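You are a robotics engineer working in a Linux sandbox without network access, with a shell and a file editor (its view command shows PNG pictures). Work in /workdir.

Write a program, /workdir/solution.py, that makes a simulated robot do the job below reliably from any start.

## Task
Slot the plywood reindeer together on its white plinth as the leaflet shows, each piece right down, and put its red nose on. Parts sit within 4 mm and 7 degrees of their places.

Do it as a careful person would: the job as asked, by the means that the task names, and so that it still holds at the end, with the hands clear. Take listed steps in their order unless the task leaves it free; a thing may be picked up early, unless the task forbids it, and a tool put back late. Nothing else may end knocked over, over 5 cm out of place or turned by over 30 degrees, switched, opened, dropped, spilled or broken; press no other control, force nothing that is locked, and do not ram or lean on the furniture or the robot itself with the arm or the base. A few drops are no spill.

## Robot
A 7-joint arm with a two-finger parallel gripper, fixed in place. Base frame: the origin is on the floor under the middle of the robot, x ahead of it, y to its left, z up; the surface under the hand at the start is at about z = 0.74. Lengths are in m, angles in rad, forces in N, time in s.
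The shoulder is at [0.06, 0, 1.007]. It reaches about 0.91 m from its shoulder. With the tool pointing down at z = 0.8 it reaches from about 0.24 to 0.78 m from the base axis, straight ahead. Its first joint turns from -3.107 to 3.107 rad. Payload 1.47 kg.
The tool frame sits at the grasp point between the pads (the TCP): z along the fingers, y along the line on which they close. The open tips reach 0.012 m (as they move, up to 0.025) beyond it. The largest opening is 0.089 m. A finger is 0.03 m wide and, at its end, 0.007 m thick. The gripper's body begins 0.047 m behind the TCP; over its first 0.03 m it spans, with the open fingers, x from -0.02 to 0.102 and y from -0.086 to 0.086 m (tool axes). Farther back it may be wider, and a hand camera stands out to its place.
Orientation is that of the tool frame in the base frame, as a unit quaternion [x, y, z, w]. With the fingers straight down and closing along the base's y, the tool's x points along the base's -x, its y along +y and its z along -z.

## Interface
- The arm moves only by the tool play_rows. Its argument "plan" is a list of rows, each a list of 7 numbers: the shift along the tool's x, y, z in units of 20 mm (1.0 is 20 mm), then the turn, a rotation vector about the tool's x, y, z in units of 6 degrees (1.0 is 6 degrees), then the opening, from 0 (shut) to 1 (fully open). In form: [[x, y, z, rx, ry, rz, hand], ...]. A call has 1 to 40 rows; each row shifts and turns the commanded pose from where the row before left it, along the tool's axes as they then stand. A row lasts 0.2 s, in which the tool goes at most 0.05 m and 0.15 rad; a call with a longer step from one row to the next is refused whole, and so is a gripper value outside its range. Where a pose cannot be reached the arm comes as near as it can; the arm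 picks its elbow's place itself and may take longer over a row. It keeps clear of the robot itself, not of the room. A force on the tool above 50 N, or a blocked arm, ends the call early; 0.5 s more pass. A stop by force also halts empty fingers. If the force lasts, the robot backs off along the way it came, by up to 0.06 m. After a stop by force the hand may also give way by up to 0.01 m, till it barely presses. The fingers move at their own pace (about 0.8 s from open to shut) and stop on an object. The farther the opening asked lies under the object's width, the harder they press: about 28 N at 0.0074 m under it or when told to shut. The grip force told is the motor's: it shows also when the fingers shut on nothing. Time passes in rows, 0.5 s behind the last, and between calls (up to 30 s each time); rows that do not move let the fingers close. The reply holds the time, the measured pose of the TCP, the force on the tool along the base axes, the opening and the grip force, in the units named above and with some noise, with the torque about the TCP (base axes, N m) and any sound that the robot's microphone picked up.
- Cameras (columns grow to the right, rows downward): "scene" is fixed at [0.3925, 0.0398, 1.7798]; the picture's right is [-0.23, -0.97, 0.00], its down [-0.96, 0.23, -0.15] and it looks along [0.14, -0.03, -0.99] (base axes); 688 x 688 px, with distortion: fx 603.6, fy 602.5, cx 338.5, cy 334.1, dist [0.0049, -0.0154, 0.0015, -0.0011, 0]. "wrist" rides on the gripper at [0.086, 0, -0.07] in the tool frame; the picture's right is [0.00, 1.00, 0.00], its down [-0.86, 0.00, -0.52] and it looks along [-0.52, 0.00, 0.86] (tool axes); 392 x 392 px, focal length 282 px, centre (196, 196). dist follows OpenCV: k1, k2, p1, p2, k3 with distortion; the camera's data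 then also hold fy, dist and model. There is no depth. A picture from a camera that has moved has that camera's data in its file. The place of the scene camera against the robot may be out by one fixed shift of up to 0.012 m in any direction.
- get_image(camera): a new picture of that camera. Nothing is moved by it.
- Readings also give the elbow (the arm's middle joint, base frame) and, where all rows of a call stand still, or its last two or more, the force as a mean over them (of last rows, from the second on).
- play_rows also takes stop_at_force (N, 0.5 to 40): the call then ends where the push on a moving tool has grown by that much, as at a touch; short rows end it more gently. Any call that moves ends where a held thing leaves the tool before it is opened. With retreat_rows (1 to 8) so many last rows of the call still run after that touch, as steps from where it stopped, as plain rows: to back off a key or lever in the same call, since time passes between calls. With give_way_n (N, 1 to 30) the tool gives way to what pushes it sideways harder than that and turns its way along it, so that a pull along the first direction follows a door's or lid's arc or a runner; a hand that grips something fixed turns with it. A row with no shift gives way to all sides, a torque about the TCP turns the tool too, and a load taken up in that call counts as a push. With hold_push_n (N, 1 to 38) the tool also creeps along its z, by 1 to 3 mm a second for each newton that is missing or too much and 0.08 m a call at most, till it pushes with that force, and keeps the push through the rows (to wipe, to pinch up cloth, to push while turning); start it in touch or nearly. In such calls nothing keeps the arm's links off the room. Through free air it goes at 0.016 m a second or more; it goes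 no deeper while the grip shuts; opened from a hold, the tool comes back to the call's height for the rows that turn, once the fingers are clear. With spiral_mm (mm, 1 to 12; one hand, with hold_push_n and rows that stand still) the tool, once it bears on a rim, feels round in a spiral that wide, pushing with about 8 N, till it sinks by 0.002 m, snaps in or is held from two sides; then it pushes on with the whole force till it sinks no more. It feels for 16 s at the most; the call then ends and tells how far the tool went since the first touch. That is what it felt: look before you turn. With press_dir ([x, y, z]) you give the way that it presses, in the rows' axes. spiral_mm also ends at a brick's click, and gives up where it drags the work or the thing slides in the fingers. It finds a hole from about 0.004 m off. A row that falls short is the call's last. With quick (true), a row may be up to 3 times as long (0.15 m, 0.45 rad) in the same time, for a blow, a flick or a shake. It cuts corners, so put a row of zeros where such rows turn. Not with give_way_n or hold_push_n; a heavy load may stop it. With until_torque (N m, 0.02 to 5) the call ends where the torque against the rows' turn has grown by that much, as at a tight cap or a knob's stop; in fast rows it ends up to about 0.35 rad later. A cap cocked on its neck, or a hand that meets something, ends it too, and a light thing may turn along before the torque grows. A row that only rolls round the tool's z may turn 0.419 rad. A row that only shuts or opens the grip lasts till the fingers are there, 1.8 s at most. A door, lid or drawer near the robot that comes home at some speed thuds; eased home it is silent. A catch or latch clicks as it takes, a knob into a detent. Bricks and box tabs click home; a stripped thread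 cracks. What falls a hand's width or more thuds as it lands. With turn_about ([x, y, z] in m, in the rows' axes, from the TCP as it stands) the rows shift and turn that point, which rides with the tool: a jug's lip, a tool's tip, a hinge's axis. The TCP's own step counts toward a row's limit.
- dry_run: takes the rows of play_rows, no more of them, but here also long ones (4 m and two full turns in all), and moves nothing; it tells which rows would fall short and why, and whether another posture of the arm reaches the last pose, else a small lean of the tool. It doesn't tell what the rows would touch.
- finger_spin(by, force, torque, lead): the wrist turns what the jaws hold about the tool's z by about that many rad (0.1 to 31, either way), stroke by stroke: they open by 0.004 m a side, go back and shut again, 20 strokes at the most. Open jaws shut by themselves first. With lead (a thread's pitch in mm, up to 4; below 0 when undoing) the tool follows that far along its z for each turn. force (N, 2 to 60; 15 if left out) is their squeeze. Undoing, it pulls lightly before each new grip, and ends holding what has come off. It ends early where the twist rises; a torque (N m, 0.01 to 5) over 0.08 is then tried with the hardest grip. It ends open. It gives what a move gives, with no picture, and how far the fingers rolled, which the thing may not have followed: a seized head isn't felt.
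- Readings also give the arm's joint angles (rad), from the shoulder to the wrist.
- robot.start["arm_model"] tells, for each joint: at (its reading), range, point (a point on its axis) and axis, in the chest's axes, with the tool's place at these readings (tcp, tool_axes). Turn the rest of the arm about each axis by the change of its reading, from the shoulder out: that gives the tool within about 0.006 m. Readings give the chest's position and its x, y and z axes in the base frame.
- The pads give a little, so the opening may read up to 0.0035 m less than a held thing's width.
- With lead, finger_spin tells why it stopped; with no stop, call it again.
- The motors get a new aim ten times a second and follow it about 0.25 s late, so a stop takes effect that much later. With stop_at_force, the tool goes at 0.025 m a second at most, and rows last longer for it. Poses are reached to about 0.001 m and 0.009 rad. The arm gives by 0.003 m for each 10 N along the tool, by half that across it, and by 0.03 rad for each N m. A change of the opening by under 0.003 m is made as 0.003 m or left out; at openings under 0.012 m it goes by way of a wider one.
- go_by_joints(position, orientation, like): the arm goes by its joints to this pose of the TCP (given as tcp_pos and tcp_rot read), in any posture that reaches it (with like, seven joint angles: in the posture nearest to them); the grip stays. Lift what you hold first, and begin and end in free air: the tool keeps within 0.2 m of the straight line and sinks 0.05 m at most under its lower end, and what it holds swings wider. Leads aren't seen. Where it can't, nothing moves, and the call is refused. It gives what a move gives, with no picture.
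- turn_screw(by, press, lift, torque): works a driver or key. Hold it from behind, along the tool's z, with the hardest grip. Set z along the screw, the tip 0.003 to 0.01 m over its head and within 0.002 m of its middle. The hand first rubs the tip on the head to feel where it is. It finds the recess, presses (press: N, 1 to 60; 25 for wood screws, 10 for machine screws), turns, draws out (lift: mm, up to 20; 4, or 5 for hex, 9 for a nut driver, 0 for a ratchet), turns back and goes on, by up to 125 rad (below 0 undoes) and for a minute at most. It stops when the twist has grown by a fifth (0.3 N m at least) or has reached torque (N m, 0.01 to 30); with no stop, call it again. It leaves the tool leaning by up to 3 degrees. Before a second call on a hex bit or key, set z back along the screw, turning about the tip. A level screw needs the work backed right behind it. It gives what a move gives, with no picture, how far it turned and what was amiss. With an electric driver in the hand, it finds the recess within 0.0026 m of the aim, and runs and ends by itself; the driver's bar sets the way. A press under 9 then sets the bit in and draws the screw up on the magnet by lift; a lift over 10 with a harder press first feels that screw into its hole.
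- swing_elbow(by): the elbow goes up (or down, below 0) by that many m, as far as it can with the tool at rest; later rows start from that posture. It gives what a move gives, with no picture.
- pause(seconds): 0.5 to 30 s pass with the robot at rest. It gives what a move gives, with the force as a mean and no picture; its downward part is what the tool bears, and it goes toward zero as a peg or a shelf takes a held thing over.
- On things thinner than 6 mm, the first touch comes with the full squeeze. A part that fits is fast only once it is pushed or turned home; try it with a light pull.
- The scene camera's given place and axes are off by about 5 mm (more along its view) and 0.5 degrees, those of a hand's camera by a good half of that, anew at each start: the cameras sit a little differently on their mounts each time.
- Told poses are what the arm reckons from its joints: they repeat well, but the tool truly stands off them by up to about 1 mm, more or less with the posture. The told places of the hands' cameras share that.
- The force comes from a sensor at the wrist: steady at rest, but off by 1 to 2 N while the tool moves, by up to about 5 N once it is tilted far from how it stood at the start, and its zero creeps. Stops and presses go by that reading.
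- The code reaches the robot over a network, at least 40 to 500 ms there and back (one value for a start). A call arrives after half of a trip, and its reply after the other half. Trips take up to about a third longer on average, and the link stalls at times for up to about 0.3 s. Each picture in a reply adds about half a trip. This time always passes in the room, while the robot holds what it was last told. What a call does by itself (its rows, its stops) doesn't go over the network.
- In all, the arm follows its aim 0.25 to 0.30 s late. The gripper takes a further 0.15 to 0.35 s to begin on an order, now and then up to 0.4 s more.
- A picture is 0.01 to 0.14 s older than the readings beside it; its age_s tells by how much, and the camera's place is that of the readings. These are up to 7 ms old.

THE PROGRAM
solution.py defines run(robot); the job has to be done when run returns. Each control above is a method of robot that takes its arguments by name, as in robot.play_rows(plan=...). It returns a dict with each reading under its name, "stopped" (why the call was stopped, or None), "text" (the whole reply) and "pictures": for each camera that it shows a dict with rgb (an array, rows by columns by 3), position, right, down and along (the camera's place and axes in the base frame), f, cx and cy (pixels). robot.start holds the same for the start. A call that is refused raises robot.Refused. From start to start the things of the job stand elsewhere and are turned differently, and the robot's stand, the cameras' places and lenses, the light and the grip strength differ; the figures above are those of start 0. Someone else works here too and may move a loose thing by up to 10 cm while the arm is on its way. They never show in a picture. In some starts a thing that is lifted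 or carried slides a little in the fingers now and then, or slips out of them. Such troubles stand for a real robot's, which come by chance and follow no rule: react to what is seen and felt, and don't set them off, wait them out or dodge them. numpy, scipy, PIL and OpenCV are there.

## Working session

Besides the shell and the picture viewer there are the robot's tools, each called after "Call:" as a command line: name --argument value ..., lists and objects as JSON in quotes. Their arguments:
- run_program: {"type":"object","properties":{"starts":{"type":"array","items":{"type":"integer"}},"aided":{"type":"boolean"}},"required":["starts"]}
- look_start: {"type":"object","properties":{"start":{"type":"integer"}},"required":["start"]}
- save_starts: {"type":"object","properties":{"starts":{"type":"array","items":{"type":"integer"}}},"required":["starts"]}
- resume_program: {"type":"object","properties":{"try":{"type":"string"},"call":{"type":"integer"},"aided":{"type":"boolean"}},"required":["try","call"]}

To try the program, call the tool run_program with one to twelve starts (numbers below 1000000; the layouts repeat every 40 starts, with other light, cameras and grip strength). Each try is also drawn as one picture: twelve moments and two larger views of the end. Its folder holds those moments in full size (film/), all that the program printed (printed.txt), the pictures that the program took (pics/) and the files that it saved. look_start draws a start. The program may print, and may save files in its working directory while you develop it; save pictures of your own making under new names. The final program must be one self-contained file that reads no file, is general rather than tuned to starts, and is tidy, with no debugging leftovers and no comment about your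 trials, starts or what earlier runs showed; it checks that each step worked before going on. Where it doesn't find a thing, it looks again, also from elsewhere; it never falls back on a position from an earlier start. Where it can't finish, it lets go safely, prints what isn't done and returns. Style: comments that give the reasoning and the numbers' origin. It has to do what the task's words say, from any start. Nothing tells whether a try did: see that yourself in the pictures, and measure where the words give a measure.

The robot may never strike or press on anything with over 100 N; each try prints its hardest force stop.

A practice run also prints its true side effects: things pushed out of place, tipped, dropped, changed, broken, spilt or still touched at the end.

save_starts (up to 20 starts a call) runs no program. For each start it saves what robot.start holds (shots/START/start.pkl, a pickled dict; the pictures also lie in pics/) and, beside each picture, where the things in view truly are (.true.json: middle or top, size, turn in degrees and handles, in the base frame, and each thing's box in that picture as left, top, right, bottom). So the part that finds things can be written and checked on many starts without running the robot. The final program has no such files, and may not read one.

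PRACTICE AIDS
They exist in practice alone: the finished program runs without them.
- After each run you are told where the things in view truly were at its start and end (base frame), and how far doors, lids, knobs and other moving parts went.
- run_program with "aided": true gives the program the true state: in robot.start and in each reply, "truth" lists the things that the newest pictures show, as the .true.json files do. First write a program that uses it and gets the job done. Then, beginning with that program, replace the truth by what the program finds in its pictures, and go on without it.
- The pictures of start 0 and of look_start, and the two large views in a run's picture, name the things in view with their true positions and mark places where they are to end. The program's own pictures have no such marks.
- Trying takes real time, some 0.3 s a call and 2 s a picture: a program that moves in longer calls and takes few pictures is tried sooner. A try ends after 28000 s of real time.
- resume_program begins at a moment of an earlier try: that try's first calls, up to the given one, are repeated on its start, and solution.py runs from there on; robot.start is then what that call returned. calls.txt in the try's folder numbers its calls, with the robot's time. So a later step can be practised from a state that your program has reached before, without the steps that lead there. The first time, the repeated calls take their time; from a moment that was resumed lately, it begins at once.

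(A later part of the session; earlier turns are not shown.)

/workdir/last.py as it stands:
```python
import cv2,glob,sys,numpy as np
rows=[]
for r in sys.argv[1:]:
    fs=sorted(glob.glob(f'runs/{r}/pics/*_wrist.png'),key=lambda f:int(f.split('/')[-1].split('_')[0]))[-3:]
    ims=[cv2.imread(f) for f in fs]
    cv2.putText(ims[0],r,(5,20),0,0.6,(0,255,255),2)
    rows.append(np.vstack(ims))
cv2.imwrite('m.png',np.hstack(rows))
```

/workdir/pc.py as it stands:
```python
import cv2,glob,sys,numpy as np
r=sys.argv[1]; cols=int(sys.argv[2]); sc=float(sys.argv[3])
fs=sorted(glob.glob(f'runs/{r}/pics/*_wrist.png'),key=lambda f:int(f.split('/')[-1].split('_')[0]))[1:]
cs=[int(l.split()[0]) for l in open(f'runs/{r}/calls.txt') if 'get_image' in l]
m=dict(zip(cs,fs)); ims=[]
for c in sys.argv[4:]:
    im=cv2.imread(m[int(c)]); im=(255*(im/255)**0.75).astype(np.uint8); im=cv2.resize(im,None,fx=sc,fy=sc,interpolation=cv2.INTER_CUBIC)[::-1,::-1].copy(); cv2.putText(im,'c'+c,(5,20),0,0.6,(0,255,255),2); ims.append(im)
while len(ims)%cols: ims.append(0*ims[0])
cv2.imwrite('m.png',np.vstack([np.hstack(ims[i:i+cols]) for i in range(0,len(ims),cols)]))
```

Call:
run_program --starts '[402,406,409,413,416,420,422,426,429,433,436,437]'

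```text
start 402: the program ran to its end; ended at 467 s after 260 calls; force stops 0; side effects: none; picture: runs/058_start402/film.png
truly, at the start (base frame, m): pair of reindeer legs middle [0.567, 0.285, 0.8], turned -90.0 degrees; pair of reindeer legs middle [0.567, 0.225, 0.8], turned -90.0 degrees; reindeer body middle [0.697, 0.212, 0.812], turned -90.0 degrees; reindeer saddle middle [0.567, -0.295, 0.772], turned -90.0 degrees; reindeer ears middle [0.567, -0.36, 0.764], turned -90.0 degrees; reindeer antlers middle [0.567, -0.23, 0.794], turned -90.0 degrees; reindeer nose middle [0.687, -0.265, 0.766], turned -90.0 degrees
truly, at the end (base frame, m): pair of reindeer legs middle [0.582, 0.005, 0.814], turned -90.0 degrees; reindeer body middle [0.582, -0.063, 0.884], turned -90.0 degrees; reindeer antlers middle [0.582, -0.124, 0.967], turned -89.0 degrees; reindeer nose middle [0.582, -0.162, 0.934], turned -149.0 degrees; reindeer plinth middle [0.582, -0.04, 0.762], turned -90.0 degrees; reindeer work board middle [0.637, -0.04, 0.752], turned -90.0 degrees
The reindeer is finished.

start 406: the program ran to its end; ended at 514 s after 304 calls; force stops 0; side effects: none; picture: runs/058_start406/film.png
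truly, at the start (base frame, m): pair of reindeer legs middle [0.617, 0.385, 0.8], turned -90.0 degrees; pair of reindeer legs middle [0.617, 0.325, 0.8], turned -90.0 degrees; reindeer body middle [0.747, 0.312, 0.812], turned -90.0 degrees; reindeer saddle middle [0.617, -0.195, 0.772], turned -90.0 degrees; reindeer ears middle [0.617, -0.26, 0.764], turned -90.0 degrees; reindeer antlers middle [0.617, -0.13, 0.794], turned -90.0 degrees; reindeer nose middle [0.737, -0.165, 0.766], turned -90.0 degrees; reindeer plinth middle [0.632, 0.06, 0.762], turned -90.0 degrees
truly, at the end (base frame, m): pair of reindeer legs middle [0.632, 0.105, 0.814], turned -90.0 degrees; pair of reindeer legs middle [0.632, 0.015, 0.814], turned -90.0 degrees; reindeer body middle [0.631, 0.037, 0.884], turned -90.0 degrees; reindeer saddle middle [0.631, 0.068, 0.865], turned -90.0 degrees; reindeer ears middle [0.631, 0.0, 0.94], turned -90.0 degrees; reindeer antlers middle [0.631, -0.024, 0.967], turned -90.0 degrees; reindeer nose middle [0.631, -0.063, 0.934], turned -157.0 degrees; reindeer plinth middle [0.632, 0.06, 0.762], turned -90.0 degrees
Setback: the piece slipped out of the fingers
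The reindeer is finished.

start 409: the program ran to its end; ended at 493 s after 261 calls; force stops 0; side effects: none; picture: runs/058_start409/film.png
truly, at the start (base frame, m): pair of reindeer legs middle [0.567, 0.285, 0.8], turned -90.0 degrees; pair of reindeer legs middle [0.567, 0.225, 0.8], turned -90.0 degrees; reindeer body middle [0.697, 0.212, 0.812], turned -90.0 degrees; reindeer saddle middle [0.567, -0.295, 0.772], turned -90.0 degrees; reindeer ears middle [0.567, -0.36, 0.764], turned -90.0 degrees; reindeer antlers middle [0.567, -0.23, 0.794], turned -90.0 degrees; reindeer nose middle [0.687, -0.265, 0.766], turned -90.0 degrees; reindeer plinth middle [0.582, -0.04, 0.762], turned -90.0 degrees; reindeer work board middle [0.637, -0.04, 0.752], turned -90.0 degrees
truly, at the end (base frame, m): pair of reindeer legs middle [0.582, -0.084, 0.814], turned -90.0 degrees; pair of reindeer legs middle [0.582, 0.006, 0.814], turned -90.0 degrees; reindeer body middle [0.582, -0.062, 0.884], turned -90.0 degrees; reindeer saddle middle [0.582, -0.032, 0.865], turned -90.0 degrees; reindeer ears middle [0.582, -0.099, 0.94], turned -90.0 degrees; reindeer antlers middle [0.582, -0.123, 0.967], turned -90.0 degrees; reindeer nose middle [0.582, -0.162, 0.934], turned -146.0 degrees; reindeer plinth middle [0.583, -0.039, 0.762], turned -90.0 degrees; reindeer work board middle [0.637, -0.04, 0.752], turned -90.0 degrees
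The reindeer is finished.

start 413: the program ran to its end; ended at 488 s after 260 calls; force stops 0; side effects: none; picture: runs/058_start413/film.png
truly, at the start (base frame, m): pair of reindeer legs middle [0.567, 0.335, 0.8], turned -90.0 degrees; pair of reindeer legs middle [0.567, 0.275, 0.8], turned -90.0 degrees; reindeer body middle [0.697, 0.262, 0.812], turned -90.0 degrees; reindeer saddle middle [0.567, -0.245, 0.772], turned -90.0 degrees; reindeer ears middle [0.567, -0.31, 0.764], turned -90.0 degrees; reindeer antlers middle [0.567, -0.18, 0.794], turned -90.0 degrees; reindeer nose middle [0.687, -0.215, 0.766], turned -90.0 degrees; reindeer plinth middle [0.582, 0.01, 0.762], turned -90.0 degrees; reindeer work board middle [0.637, 0.01, 0.752], turned -90.0 degrees
truly, at the end (base frame, m): pair of reindeer legs middle [0.582, -0.035, 0.814], turned -90.0 degrees; reindeer body middle [0.582, -0.013, 0.884], turned -90.0 degrees; reindeer saddle middle [0.582, 0.018, 0.865], turned -90.0 degrees; reindeer ears middle [0.582, -0.05, 0.94], turned -89.0 degrees; reindeer antlers middle [0.582, -0.074, 0.967], turned -90.0 degrees; reindeer nose middle [0.582, -0.113, 0.934], turned -157.0 degrees; reindeer plinth middle [0.582, 0.01, 0.762], turned -90.0 degrees; reindeer work board middle [0.637, 0.01, 0.752], turned -90.0 degrees
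The reindeer is finished.

start 416: the program ran to its end; ended at 1029 s after 488 calls; force stops 0; side effects: none; picture: runs/058_start416/film.png
truly, at the start (base frame, m): pair of reindeer legs middle [0.567, 0.235, 0.8], turned -90.0 degrees; pair of reindeer legs middle [0.567, 0.175, 0.8], turned -90.0 degrees; reindeer body middle [0.697, 0.162, 0.812], turned -90.0 degrees; reindeer saddle middle [0.567, -0.345, 0.772], turned -90.0 degrees; reindeer ears middle [0.567, -0.41, 0.764], turned -90.0 degrees; reindeer antlers middle [0.567, -0.28, 0.794], turned -90.0 degrees; reindeer nose middle [0.687, -0.315, 0.766], turned -90.0 degrees; reindeer plinth middle [0.582, -0.09, 0.762], turned -90.0 degrees; reindeer work board middle [0.637, -0.09, 0.752], turned -90.0 degrees
truly, at the end (base frame, m): pair of reindeer legs middle [0.583, -0.045, 0.814], turned -90.0 degrees; pair of reindeer legs middle [0.583, -0.135, 0.814], turned -90.0 degrees; reindeer body middle [0.583, -0.113, 0.884], turned -90.0 degrees; reindeer ears middle [0.583, -0.15, 0.94], turned -91.0 degrees; reindeer antlers middle [0.583, -0.174, 0.967], turned -90.0 degrees; reindeer nose middle [0.583, -0.213, 0.934], turned -155.0 degrees; reindeer plinth middle [0.582, -0.09, 0.762], turned -90.0 degrees
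Setback: the piece slipped out of the fingers
Setback: the piece slipped out of the fingers
Setback: the piece slipped out of the fingers
Setback: the piece slipped out of the fingers
The reindeer is finished.

start 420: the program ran to its end; ended at 492 s after 260 calls; force stops 0; side effects: none; picture: runs/058_start420/film.png
truly, at the start (base frame, m): pair of reindeer legs middle [0.617, 0.385, 0.8], turned -90.0 degrees; pair of reindeer legs middle [0.617, 0.325, 0.8], turned -90.0 degrees; reindeer body middle [0.747, 0.312, 0.812], turned -90.0 degrees; reindeer saddle middle [0.617, -0.195, 0.772], turned -90.0 degrees; reindeer ears middle [0.617, -0.26, 0.764], turned -90.0 degrees; reindeer antlers middle [0.617, -0.13, 0.794], turned -90.0 degrees; reindeer nose middle [0.737, -0.165, 0.766], turned -90.0 degrees; reindeer plinth middle [0.632, 0.06, 0.762], turned -90.0 degrees; reindeer work board middle [0.687, 0.06, 0.752], turned -90.0 degrees
truly, at the end (base frame, m): pair of reindeer legs middle [0.631, 0.104, 0.814], turned -90.0 degrees; pair of reindeer legs middle [0.631, 0.015, 0.814], turned -90.0 degrees; reindeer body middle [0.631, 0.037, 0.884], turned -90.0 degrees; reindeer saddle middle [0.631, 0.067, 0.865], turned -89.0 degrees; reindeer ears middle [0.631, -0.001, 0.94], turned -90.0 degrees; reindeer antlers middle [0.631, -0.025, 0.967], turned -90.0 degrees; reindeer nose middle [0.631, -0.063, 0.934], turned -150.0 degrees; reindeer plinth middle [0.632, 0.06, 0.762], turned -90.0 degrees
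The reindeer is finished.

start 422: the program ran to its end; ended at 1350 s after 779 calls; force stops 0; side effects: none; picture: runs/058_start422/film.png
truly, at the start (base frame, m): pair of reindeer legs middle [0.617, 0.385, 0.8], turned -90.0 degrees; pair of reindeer legs middle [0.617, 0.325, 0.8], turned -90.0 degrees; reindeer body middle [0.747, 0.312, 0.812], turned -90.0 degrees; reindeer saddle middle [0.617, -0.195, 0.772], turned -90.0 degrees; reindeer ears middle [0.617, -0.26, 0.764], turned -90.0 degrees; reindeer antlers middle [0.617, -0.13, 0.794], turned -90.0 degrees; reindeer nose middle [0.737, -0.165, 0.766], turned -90.0 degrees
truly, at the end (base frame, m): pair of reindeer legs middle [0.632, 0.105, 0.814], turned -90.0 degrees; pair of reindeer legs middle [0.631, 0.015, 0.814], turned -90.0 degrees; reindeer body middle [0.631, 0.037, 0.884], turned -90.0 degrees; reindeer saddle middle [0.631, 0.068, 0.865], turned -90.0 degrees; reindeer ears middle [0.63, 0.0, 0.94], turned -90.0 degrees; reindeer antlers middle [0.631, -0.024, 0.967], turned -91.0 degrees; reindeer nose middle [0.63, -0.063, 0.934], turned 110.0 degrees; reindeer plinth middle [0.631, 0.06, 0.762], turned -90.0 degrees
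Setback: the piece slipped out of the fingers
Setback: the piece slipped out of the fingers
Setback: cannot get the nose to go in
Setback: the piece slipped out of the fingers
The reindeer is finished.

start 426: the program ran to its end; ended at 500 s after 261 calls; force stops 0; side effects: none; picture: runs/058_start426/film.png
truly, at the start (base frame, m): pair of reindeer legs middle [0.617, 0.385, 0.8], turned -90.0 degrees; pair of reindeer legs middle [0.617, 0.325, 0.8], turned -90.0 degrees; reindeer body middle [0.747, 0.312, 0.812], turned -90.0 degrees; reindeer saddle middle [0.617, -0.195, 0.772], turned -90.0 degrees; reindeer ears middle [0.617, -0.26, 0.764], turned -90.0 degrees; reindeer antlers middle [0.617, -0.13, 0.794], turned -90.0 degrees; reindeer nose middle [0.737, -0.165, 0.766], turned -90.0 degrees; reindeer plinth middle [0.632, 0.06, 0.762], turned -90.0 degrees; reindeer work board middle [0.687, 0.06, 0.752], turned -90.0 degrees
truly, at the end (base frame, m): pair of reindeer legs middle [0.633, 0.105, 0.814], turned -90.0 degrees; reindeer body middle [0.633, 0.037, 0.884], turned -90.0 degrees; reindeer saddle middle [0.632, 0.068, 0.865], turned -90.0 degrees; reindeer ears middle [0.633, 0.0, 0.94], turned -90.0 degrees; reindeer antlers middle [0.633, -0.024, 0.967], turned -89.0 degrees; reindeer plinth middle [0.632, 0.06, 0.762], turned -90.0 degrees
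The reindeer is finished.

start 429: the program ran to its end; ended at 466 s after 260 calls; force stops 0; side effects: none; picture: runs/058_start429/film.png
truly, at the start (base frame, m): pair of reindeer legs middle [0.617, 0.335, 0.8], turned -90.0 degrees; pair of reindeer legs middle [0.617, 0.275, 0.8], turned -90.0 degrees; reindeer body middle [0.747, 0.262, 0.812], turned -90.0 degrees; reindeer saddle middle [0.617, -0.245, 0.772], turned -90.0 degrees; reindeer ears middle [0.617, -0.31, 0.764], turned -90.0 degrees; reindeer antlers middle [0.617, -0.18, 0.794], turned -90.0 degrees; reindeer nose middle [0.737, -0.215, 0.766], turned -90.0 degrees; reindeer plinth middle [0.632, 0.01, 0.762], turned -90.0 degrees
truly, at the end (base frame, m): pair of reindeer legs middle [0.633, -0.035, 0.814], turned -90.0 degrees; pair of reindeer legs middle [0.632, 0.055, 0.814], turned -90.0 degrees; reindeer body middle [0.633, -0.013, 0.884], turned -90.0 degrees; reindeer saddle middle [0.632, 0.018, 0.865], turned -91.0 degrees; reindeer ears middle [0.632, -0.05, 0.94], turned -90.0 degrees; reindeer antlers middle [0.633, -0.074, 0.967], turned -90.0 degrees; reindeer nose middle [0.633, -0.112, 0.934], turned 5.0 degrees; reindeer plinth middle [0.633, 0.01, 0.762], turned -90.0 degrees
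The reindeer is finished.

start 433: the program ran to its end; ended at 495 s after 260 calls; force stops 0; side effects: none; picture: runs/058_start433/film.png
truly, at the start (base frame, m): pair of reindeer legs middle [0.567, 0.335, 0.8], turned -90.0 degrees; pair of reindeer legs middle [0.567, 0.275, 0.8], turned -90.0 degrees; reindeer body middle [0.697, 0.262, 0.812], turned -90.0 degrees; reindeer saddle middle [0.567, -0.245, 0.772], turned -90.0 degrees; reindeer ears middle [0.567, -0.31, 0.764], turned -90.0 degrees; reindeer antlers middle [0.567, -0.18, 0.794], turned -90.0 degrees; reindeer nose middle [0.687, -0.215, 0.766], turned -90.0 degrees; reindeer plinth middle [0.582, 0.01, 0.762], turned -90.0 degrees; reindeer work board middle [0.637, 0.01, 0.752], turned -90.0 degrees
truly, at the end (base frame, m): pair of reindeer legs middle [0.582, 0.055, 0.814], turned -90.0 degrees; pair of reindeer legs middle [0.582, -0.035, 0.814], turned -90.0 degrees; reindeer body middle [0.582, -0.013, 0.884], turned -90.0 degrees; reindeer ears middle [0.581, -0.05, 0.94], turned -90.0 degrees; reindeer antlers middle [0.581, -0.074, 0.967], turned -90.0 degrees; reindeer nose middle [0.581, -0.113, 0.934], turned -150.0 degrees; reindeer plinth middle [0.582, 0.01, 0.762], turned -90.0 degrees; reindeer work board middle [0.637, 0.01, 0.752], turned -90.0 degrees
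The reindeer is finished.

start 436: the program ran to its end; ended at 523 s after 285 calls; force stops 0; side effects: none; picture: runs/058_start436/film.png
truly, at the start (base frame, m): pair of reindeer legs middle [0.567, 0.335, 0.8], turned -90.0 degrees; pair of reindeer legs middle [0.567, 0.275, 0.8], turned -90.0 degrees; reindeer body middle [0.697, 0.262, 0.812], turned -90.0 degrees; reindeer saddle middle [0.567, -0.245, 0.772], turned -90.0 degrees; reindeer ears middle [0.567, -0.31, 0.764], turned -90.0 degrees; reindeer antlers middle [0.567, -0.18, 0.794], turned -90.0 degrees; reindeer nose middle [0.687, -0.215, 0.766], turned -90.0 degrees; reindeer plinth middle [0.582, 0.01, 0.762], turned -90.0 degrees; reindeer work board middle [0.637, 0.01, 0.752], turned -90.0 degrees
truly, at the end (base frame, m): pair of reindeer legs middle [0.582, 0.055, 0.814], turned -90.0 degrees; pair of reindeer legs middle [0.582, -0.035, 0.814], turned -90.0 degrees; reindeer body middle [0.582, -0.013, 0.884], turned -90.0 degrees; reindeer saddle middle [0.582, 0.018, 0.865], turned -90.0 degrees; reindeer ears middle [0.583, -0.05, 0.94], turned -90.0 degrees; reindeer antlers middle [0.583, -0.075, 0.967], turned -90.0 degrees; reindeer nose middle [0.583, -0.113, 0.934], turned -147.0 degrees; reindeer plinth middle [0.582, 0.01, 0.762], turned -90.0 degrees; reindeer work board middle [0.637, 0.01, 0.752], turned -90.0 degrees
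The reindeer is finished.

start 437: the program ran to its end; ended at 502 s after 260 calls; force stops 0; side effects: none; picture: runs/058_start437/film.png
truly, at the start (base frame, m): pair of reindeer legs middle [0.567, 0.335, 0.8], turned -90.0 degrees; pair of reindeer legs middle [0.567, 0.275, 0.8], turned -90.0 degrees; reindeer body middle [0.697, 0.262, 0.812], turned -90.0 degrees; reindeer saddle middle [0.567, -0.245, 0.772], turned -90.0 degrees; reindeer ears middle [0.567, -0.31, 0.764], turned -90.0 degrees; reindeer antlers middle [0.567, -0.18, 0.794], turned -90.0 degrees; reindeer nose middle [0.687, -0.215, 0.766], turned -90.0 degrees; reindeer plinth middle [0.582, 0.01, 0.762], turned -90.0 degrees
truly, at the end (base frame, m): pair of reindeer legs middle [0.582, 0.055, 0.814], turned -90.0 degrees; pair of reindeer legs middle [0.581, -0.035, 0.814], turned -90.0 degrees; reindeer body middle [0.582, -0.013, 0.884], turned -90.0 degrees; reindeer ears middle [0.582, -0.05, 0.94], turned -90.0 degrees; reindeer antlers middle [0.582, -0.074, 0.967], turned -90.0 degrees; reindeer nose middle [0.582, -0.113, 0.934], turned -157.0 degrees; reindeer plinth middle [0.582, 0.01, 0.762], turned -90.0 degrees; reindeer work board middle [0.637, 0.01, 0.752], turned -90.0 degrees
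The reindeer is finished.
```

```bash
cd /workdir && cmp solution.py solution_final4.py && cmp solution.py runs/058_start437/solution.py && echo "solution.py is the build that was run"; python3 last.py 058_start402 058_start413 058_start416 058_start426 058_start433 058_start437 && python3 -c "
import cv2; a=cv2.imread('m.png'); cv2.imwrite('ends.png',cv2.resize(a,None,fx=0.8,fy=0.8,interpolation=cv2.INTER_AREA))"
python3 - <<'E'
import difflib
def seq(s): return [(int(l.split()[0]),l.split()[3]) for l in open(f'/workdir/runs/058_start{s}/calls.txt') if l.strip()]
for s in (406,416,422,436):
    a=seq(s); im=[n for n,k in a if k=='get_image']
    # the last picture before each new survey
    joints=[n for n,k in a if k=='go_by_joints']; starts=[n for p,n in zip([-99]+joints,joints) if n-p>6]
    print(s,'surveys/homes at',starts,'pictures before',[[i for i in im if i<n][-2:] for n in starts])
ref=[x for x in seq(402) if x[1]!='dry_run']; a=[x for x in seq(436) if x[1]!='dry_run']
for tag,i1,i2,j1,j2 in difflib.SequenceMatcher(None,[k for _,k in ref],[k for _,k in a],autojunk=False).get_opcodes():
    if tag!='equal': print(436,tag,[n for n,_ in a[j1:j2]])
print([n for n,k in a if k=='get_image'])
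E
```

```text
solution.py is the build that was run
406 surveys/homes at [1, 174, 303] pictures before [[], [167, 169], [298, 301]]
416 surveys/homes at [1, 110, 152, 230, 282, 358, 487] pictures before [[], [103, 105], [143, 147], [220, 228], [275, 277], [351, 353], [482, 485]]
422 surveys/homes at [1, 239, 357, 487, 498, 604, 714, 778] pictures before [[], [232, 234], [350, 352], [478, 482], [489, 492], [599, 601], [705, 708], [773, 776]]
436 surveys/homes at [1, 284] pictures before [[], [279, 282]]
436 insert [25, 26, 28, 29, 31, 33, 34, 35, 36, 37, 38, 39, 40, 41, 42, 43, 45]
436 delete []
436 insert [230, 231, 232, 233, 234, 236, 237, 238, 240, 241, 243, 244, 246, 247, 249, 251, 252, 253, 254, 255, 256, 257, 258, 260, 261, 262, 263, 264, 265]
[6, 9, 12, 15, 18, 21, 26, 29, 34, 38, 40, 47, 50, 55, 59, 61, 65, 73, 76, 79, 82, 87, 91, 93, 97, 105, 108, 111, 115, 120, 124, 126, 130, 138, 141, 144, 147, 152, 156, 158, 162, 170, 173, 176, 179, 184, 188, 190, 194, 202, 205, 208, 211, 216, 220, 222, 226, 230, 238, 241, 244, 247, 252, 256, 258, 262, 270, 273, 276, 279, 282]
```

View /workdir/ends.png

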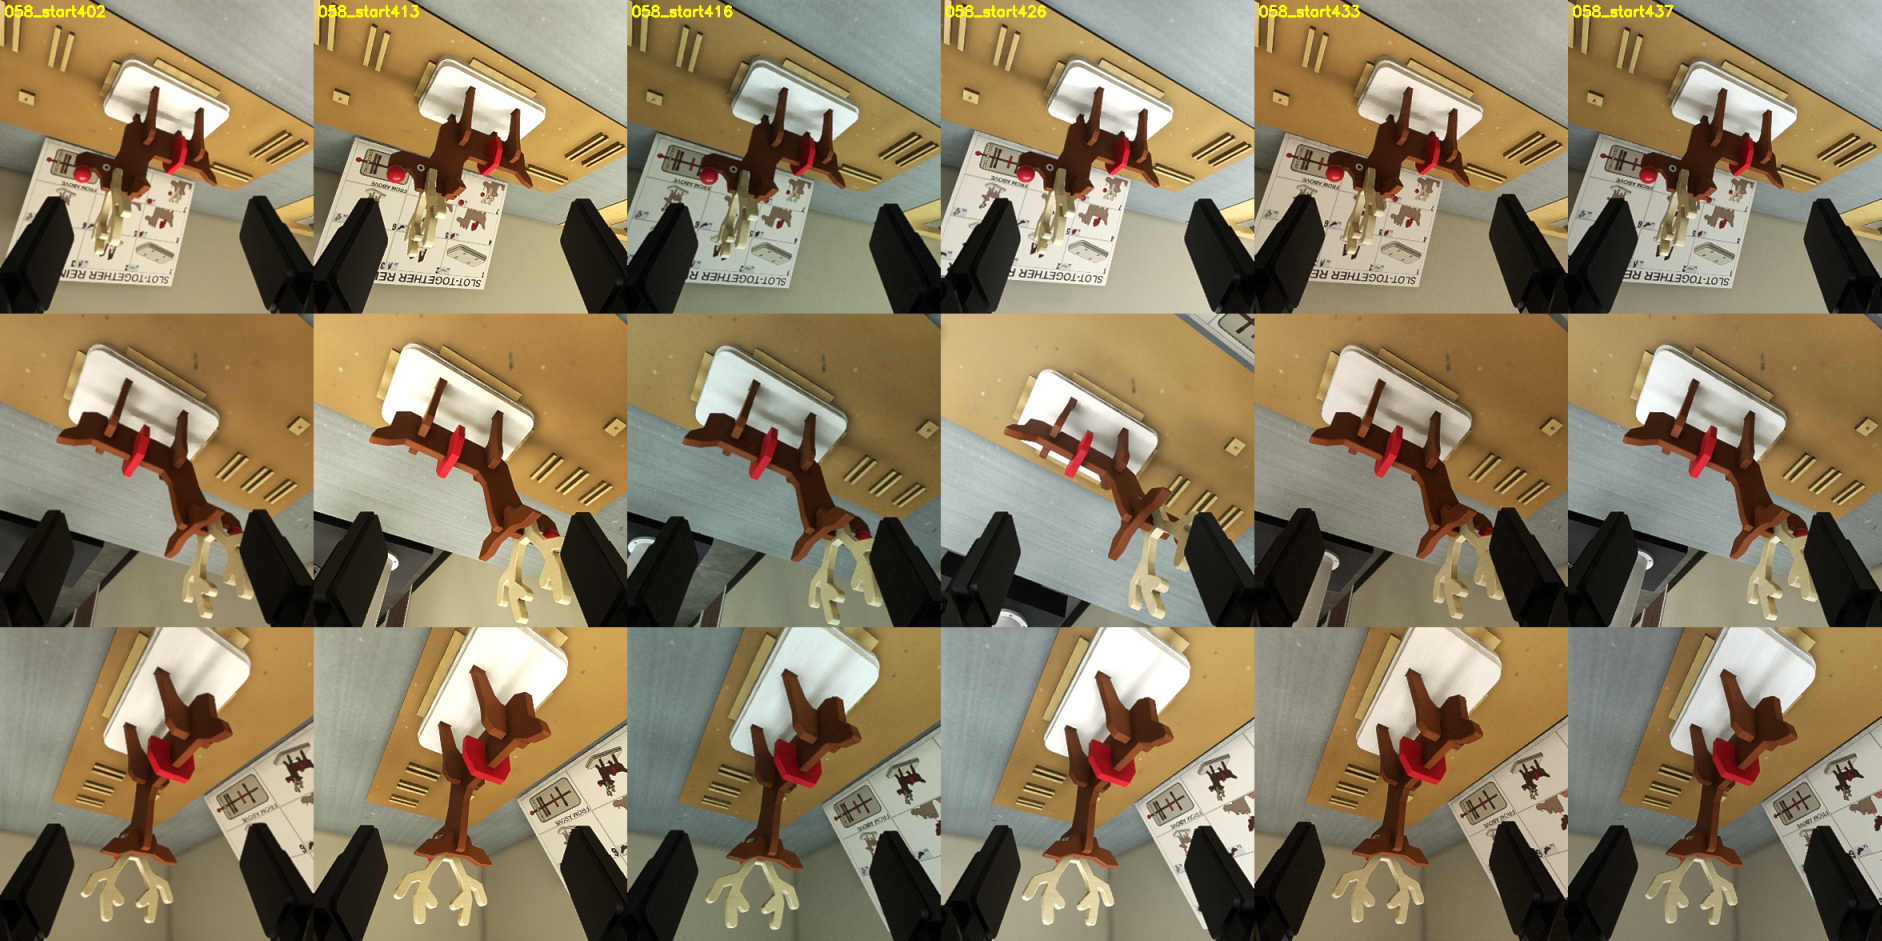

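```bash
cd /workdir && python3 pc.py 058_start406 6 0.65 167 169 && cp m.png m1.png && python3 pc.py 058_start436 6 0.65 38 40 47 222 226 230 && cp m.png m2.png && python3 pc.py 058_start416 6 0.65 105 143 147 220 228 277 353 && cp m.png m3.png && python3 pc.py 058_start422 6 0.65 234 352 478 482 489 492 599 601 705 708 773 776 && cp m.png m4.png && python3 -c "
import cv2,numpy as np
cv2.imwrite('m.png',np.vstack([cv2.imread(f'm{i}.png') for i in range(1,5)]))"; sed -n '205,236p' runs/058_start416/calls.txt | tr '\n' ';'; echo; sed -n '450,500p' runs/058_start422/calls.txt | tr '\n' ';'
```

```text
205 440.7 s play_rows;206 441.1 s get_image;207 448.0 s dry_run;208 449.8 s play_rows;209 450.3 s dry_run;210 453.4 s play_rows;211 453.9 s get_image;212 455.9 s play_rows;213 459.1 s play_rows;214 461.4 s play_rows;215 461.8 s get_image;216 464.5 s play_rows;217 464.9 s get_image;218 467.2 s dry_run;219 476.2 s play_rows;220 476.7 s get_image;221 480.3 s play_rows;222 483.4 s play_rows;223 485.1 s play_rows;224 487.4 s play_rows;225 488.2 s dry_run;226 495.3 s play_rows;227 497.1 s play_rows;228 497.5 s get_image;229 500.2 s play_rows;230 505.2 s go_by_joints;231 506.8 s pause;232 507.2 s dry_run;233 510.2 s play_rows;234 510.6 s get_image;235 511.7 s dry_run;236 513.7 s play_rows;
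450 791.4 s dry_run;451 797.9 s play_rows;452 798.1 s get_image;453 799.6 s play_rows;454 802.6 s play_rows;455 803.9 s play_rows;456 804.1 s get_image;457 806.5 s play_rows;458 806.7 s get_image;459 807.1 s dry_run;460 812.5 s play_rows;461 815.1 s play_rows;462 815.3 s get_image;463 817.0 s play_rows;464 818.8 s play_rows;465 820.5 s play_rows;466 820.7 s get_image;467 822.4 s play_rows;468 824.3 s play_rows;469 826.0 s play_rows;470 826.3 s get_image;471 827.9 s play_rows;472 829.7 s play_rows;473 831.4 s play_rows;474 831.7 s get_image;475 833.6 s play_rows;476 835.5 s play_rows;477 837.2 s play_rows;478 837.4 s get_image;479 839.2 s play_rows;480 840.9 s play_rows;481 842.7 s play_rows;482 842.9 s get_image;483 844.6 s play_rows;484 846.5 s play_rows;485 848.4 s play_rows;486 852.0 s play_rows;487 854.5 s go_by_joints;488 855.8 s pause;489 856.0 s get_image;490 857.3 s dry_run;491 861.6 s play_rows;492 861.8 s get_image;493 863.9 s play_rows;494 866.7 s play_rows;495 868.1 s play_rows;496 870.0 s play_rows;497 872.6 s play_rows;498 874.0 s go_by_joints;499 875.3 s pause;500 877.0 s play_rows;
```

View /workdir/m.png

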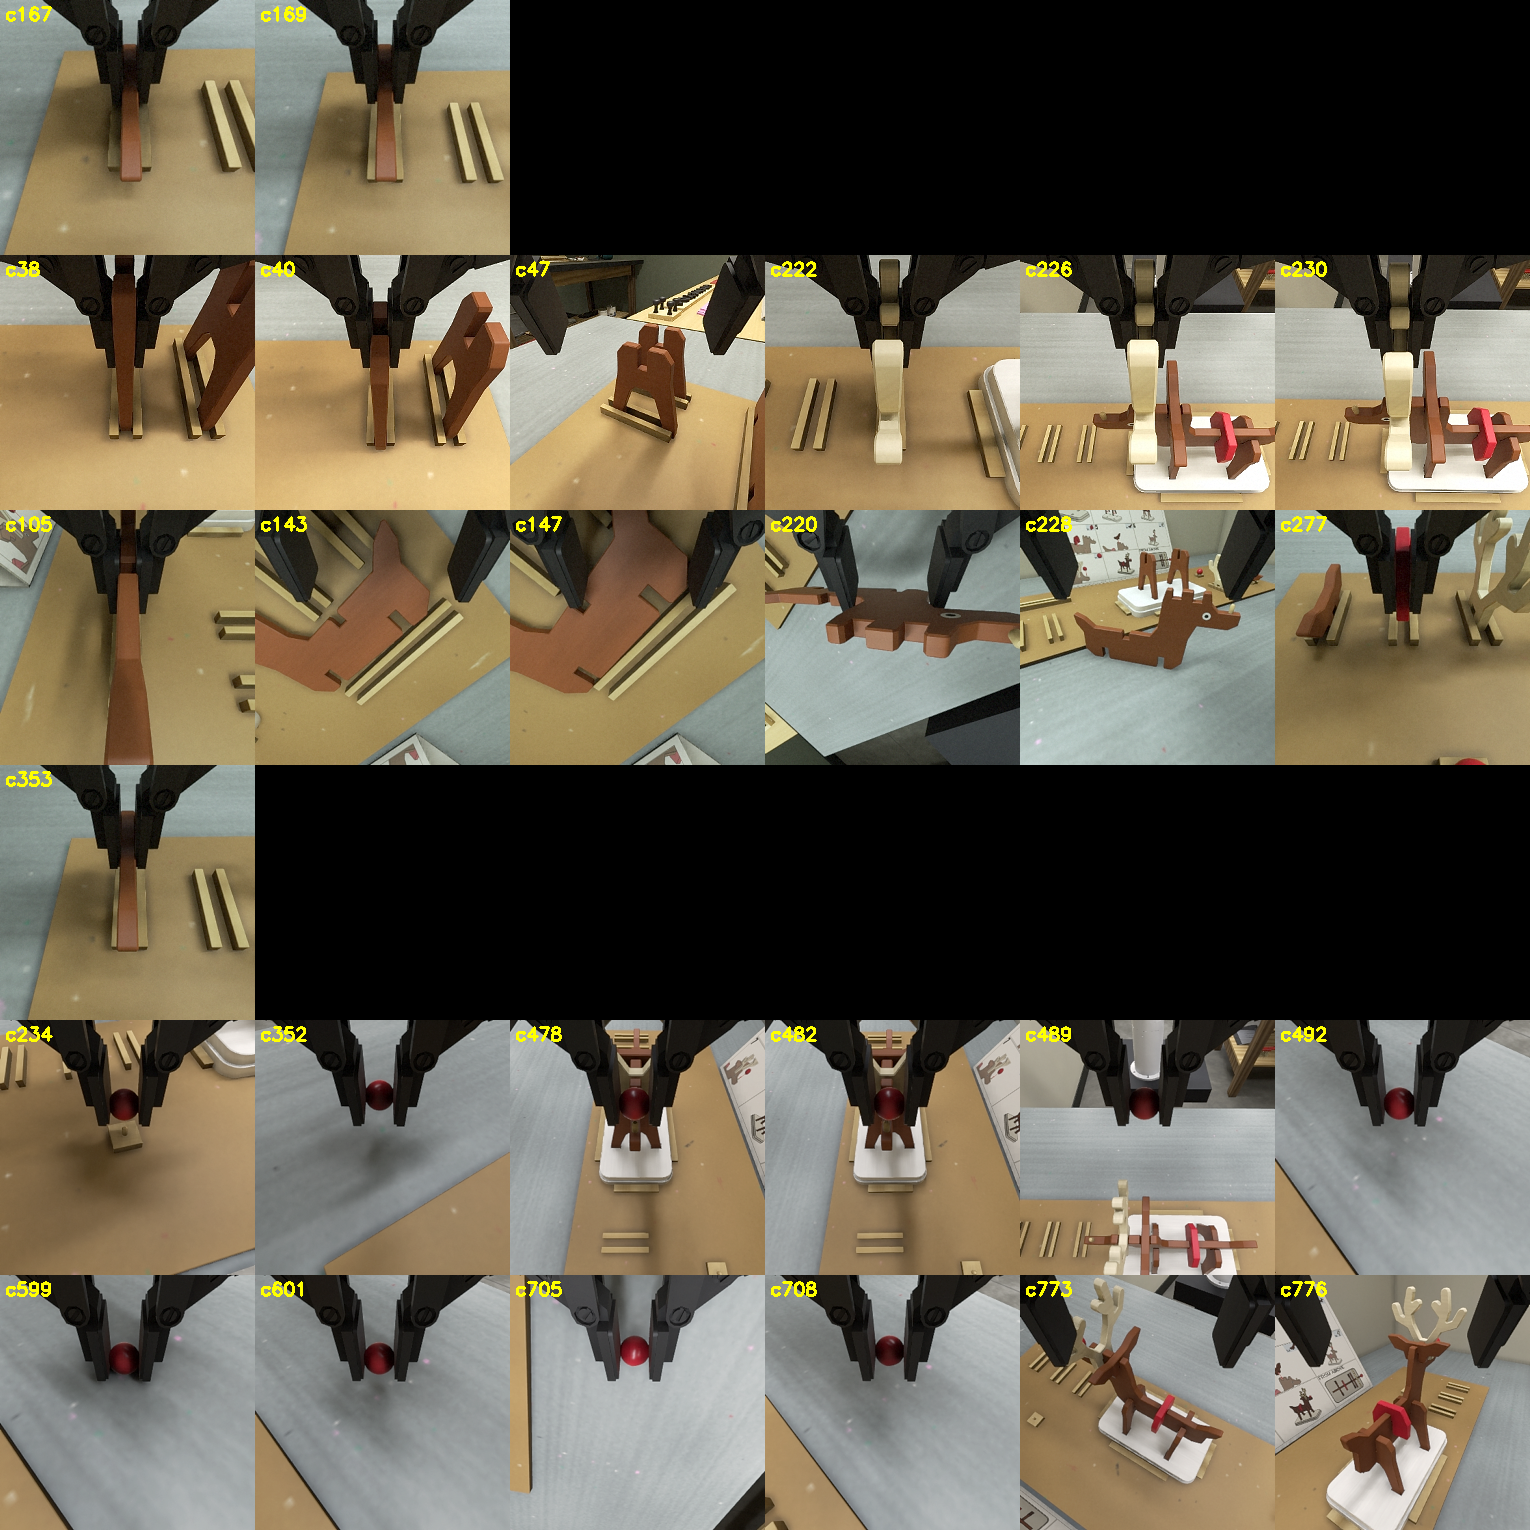

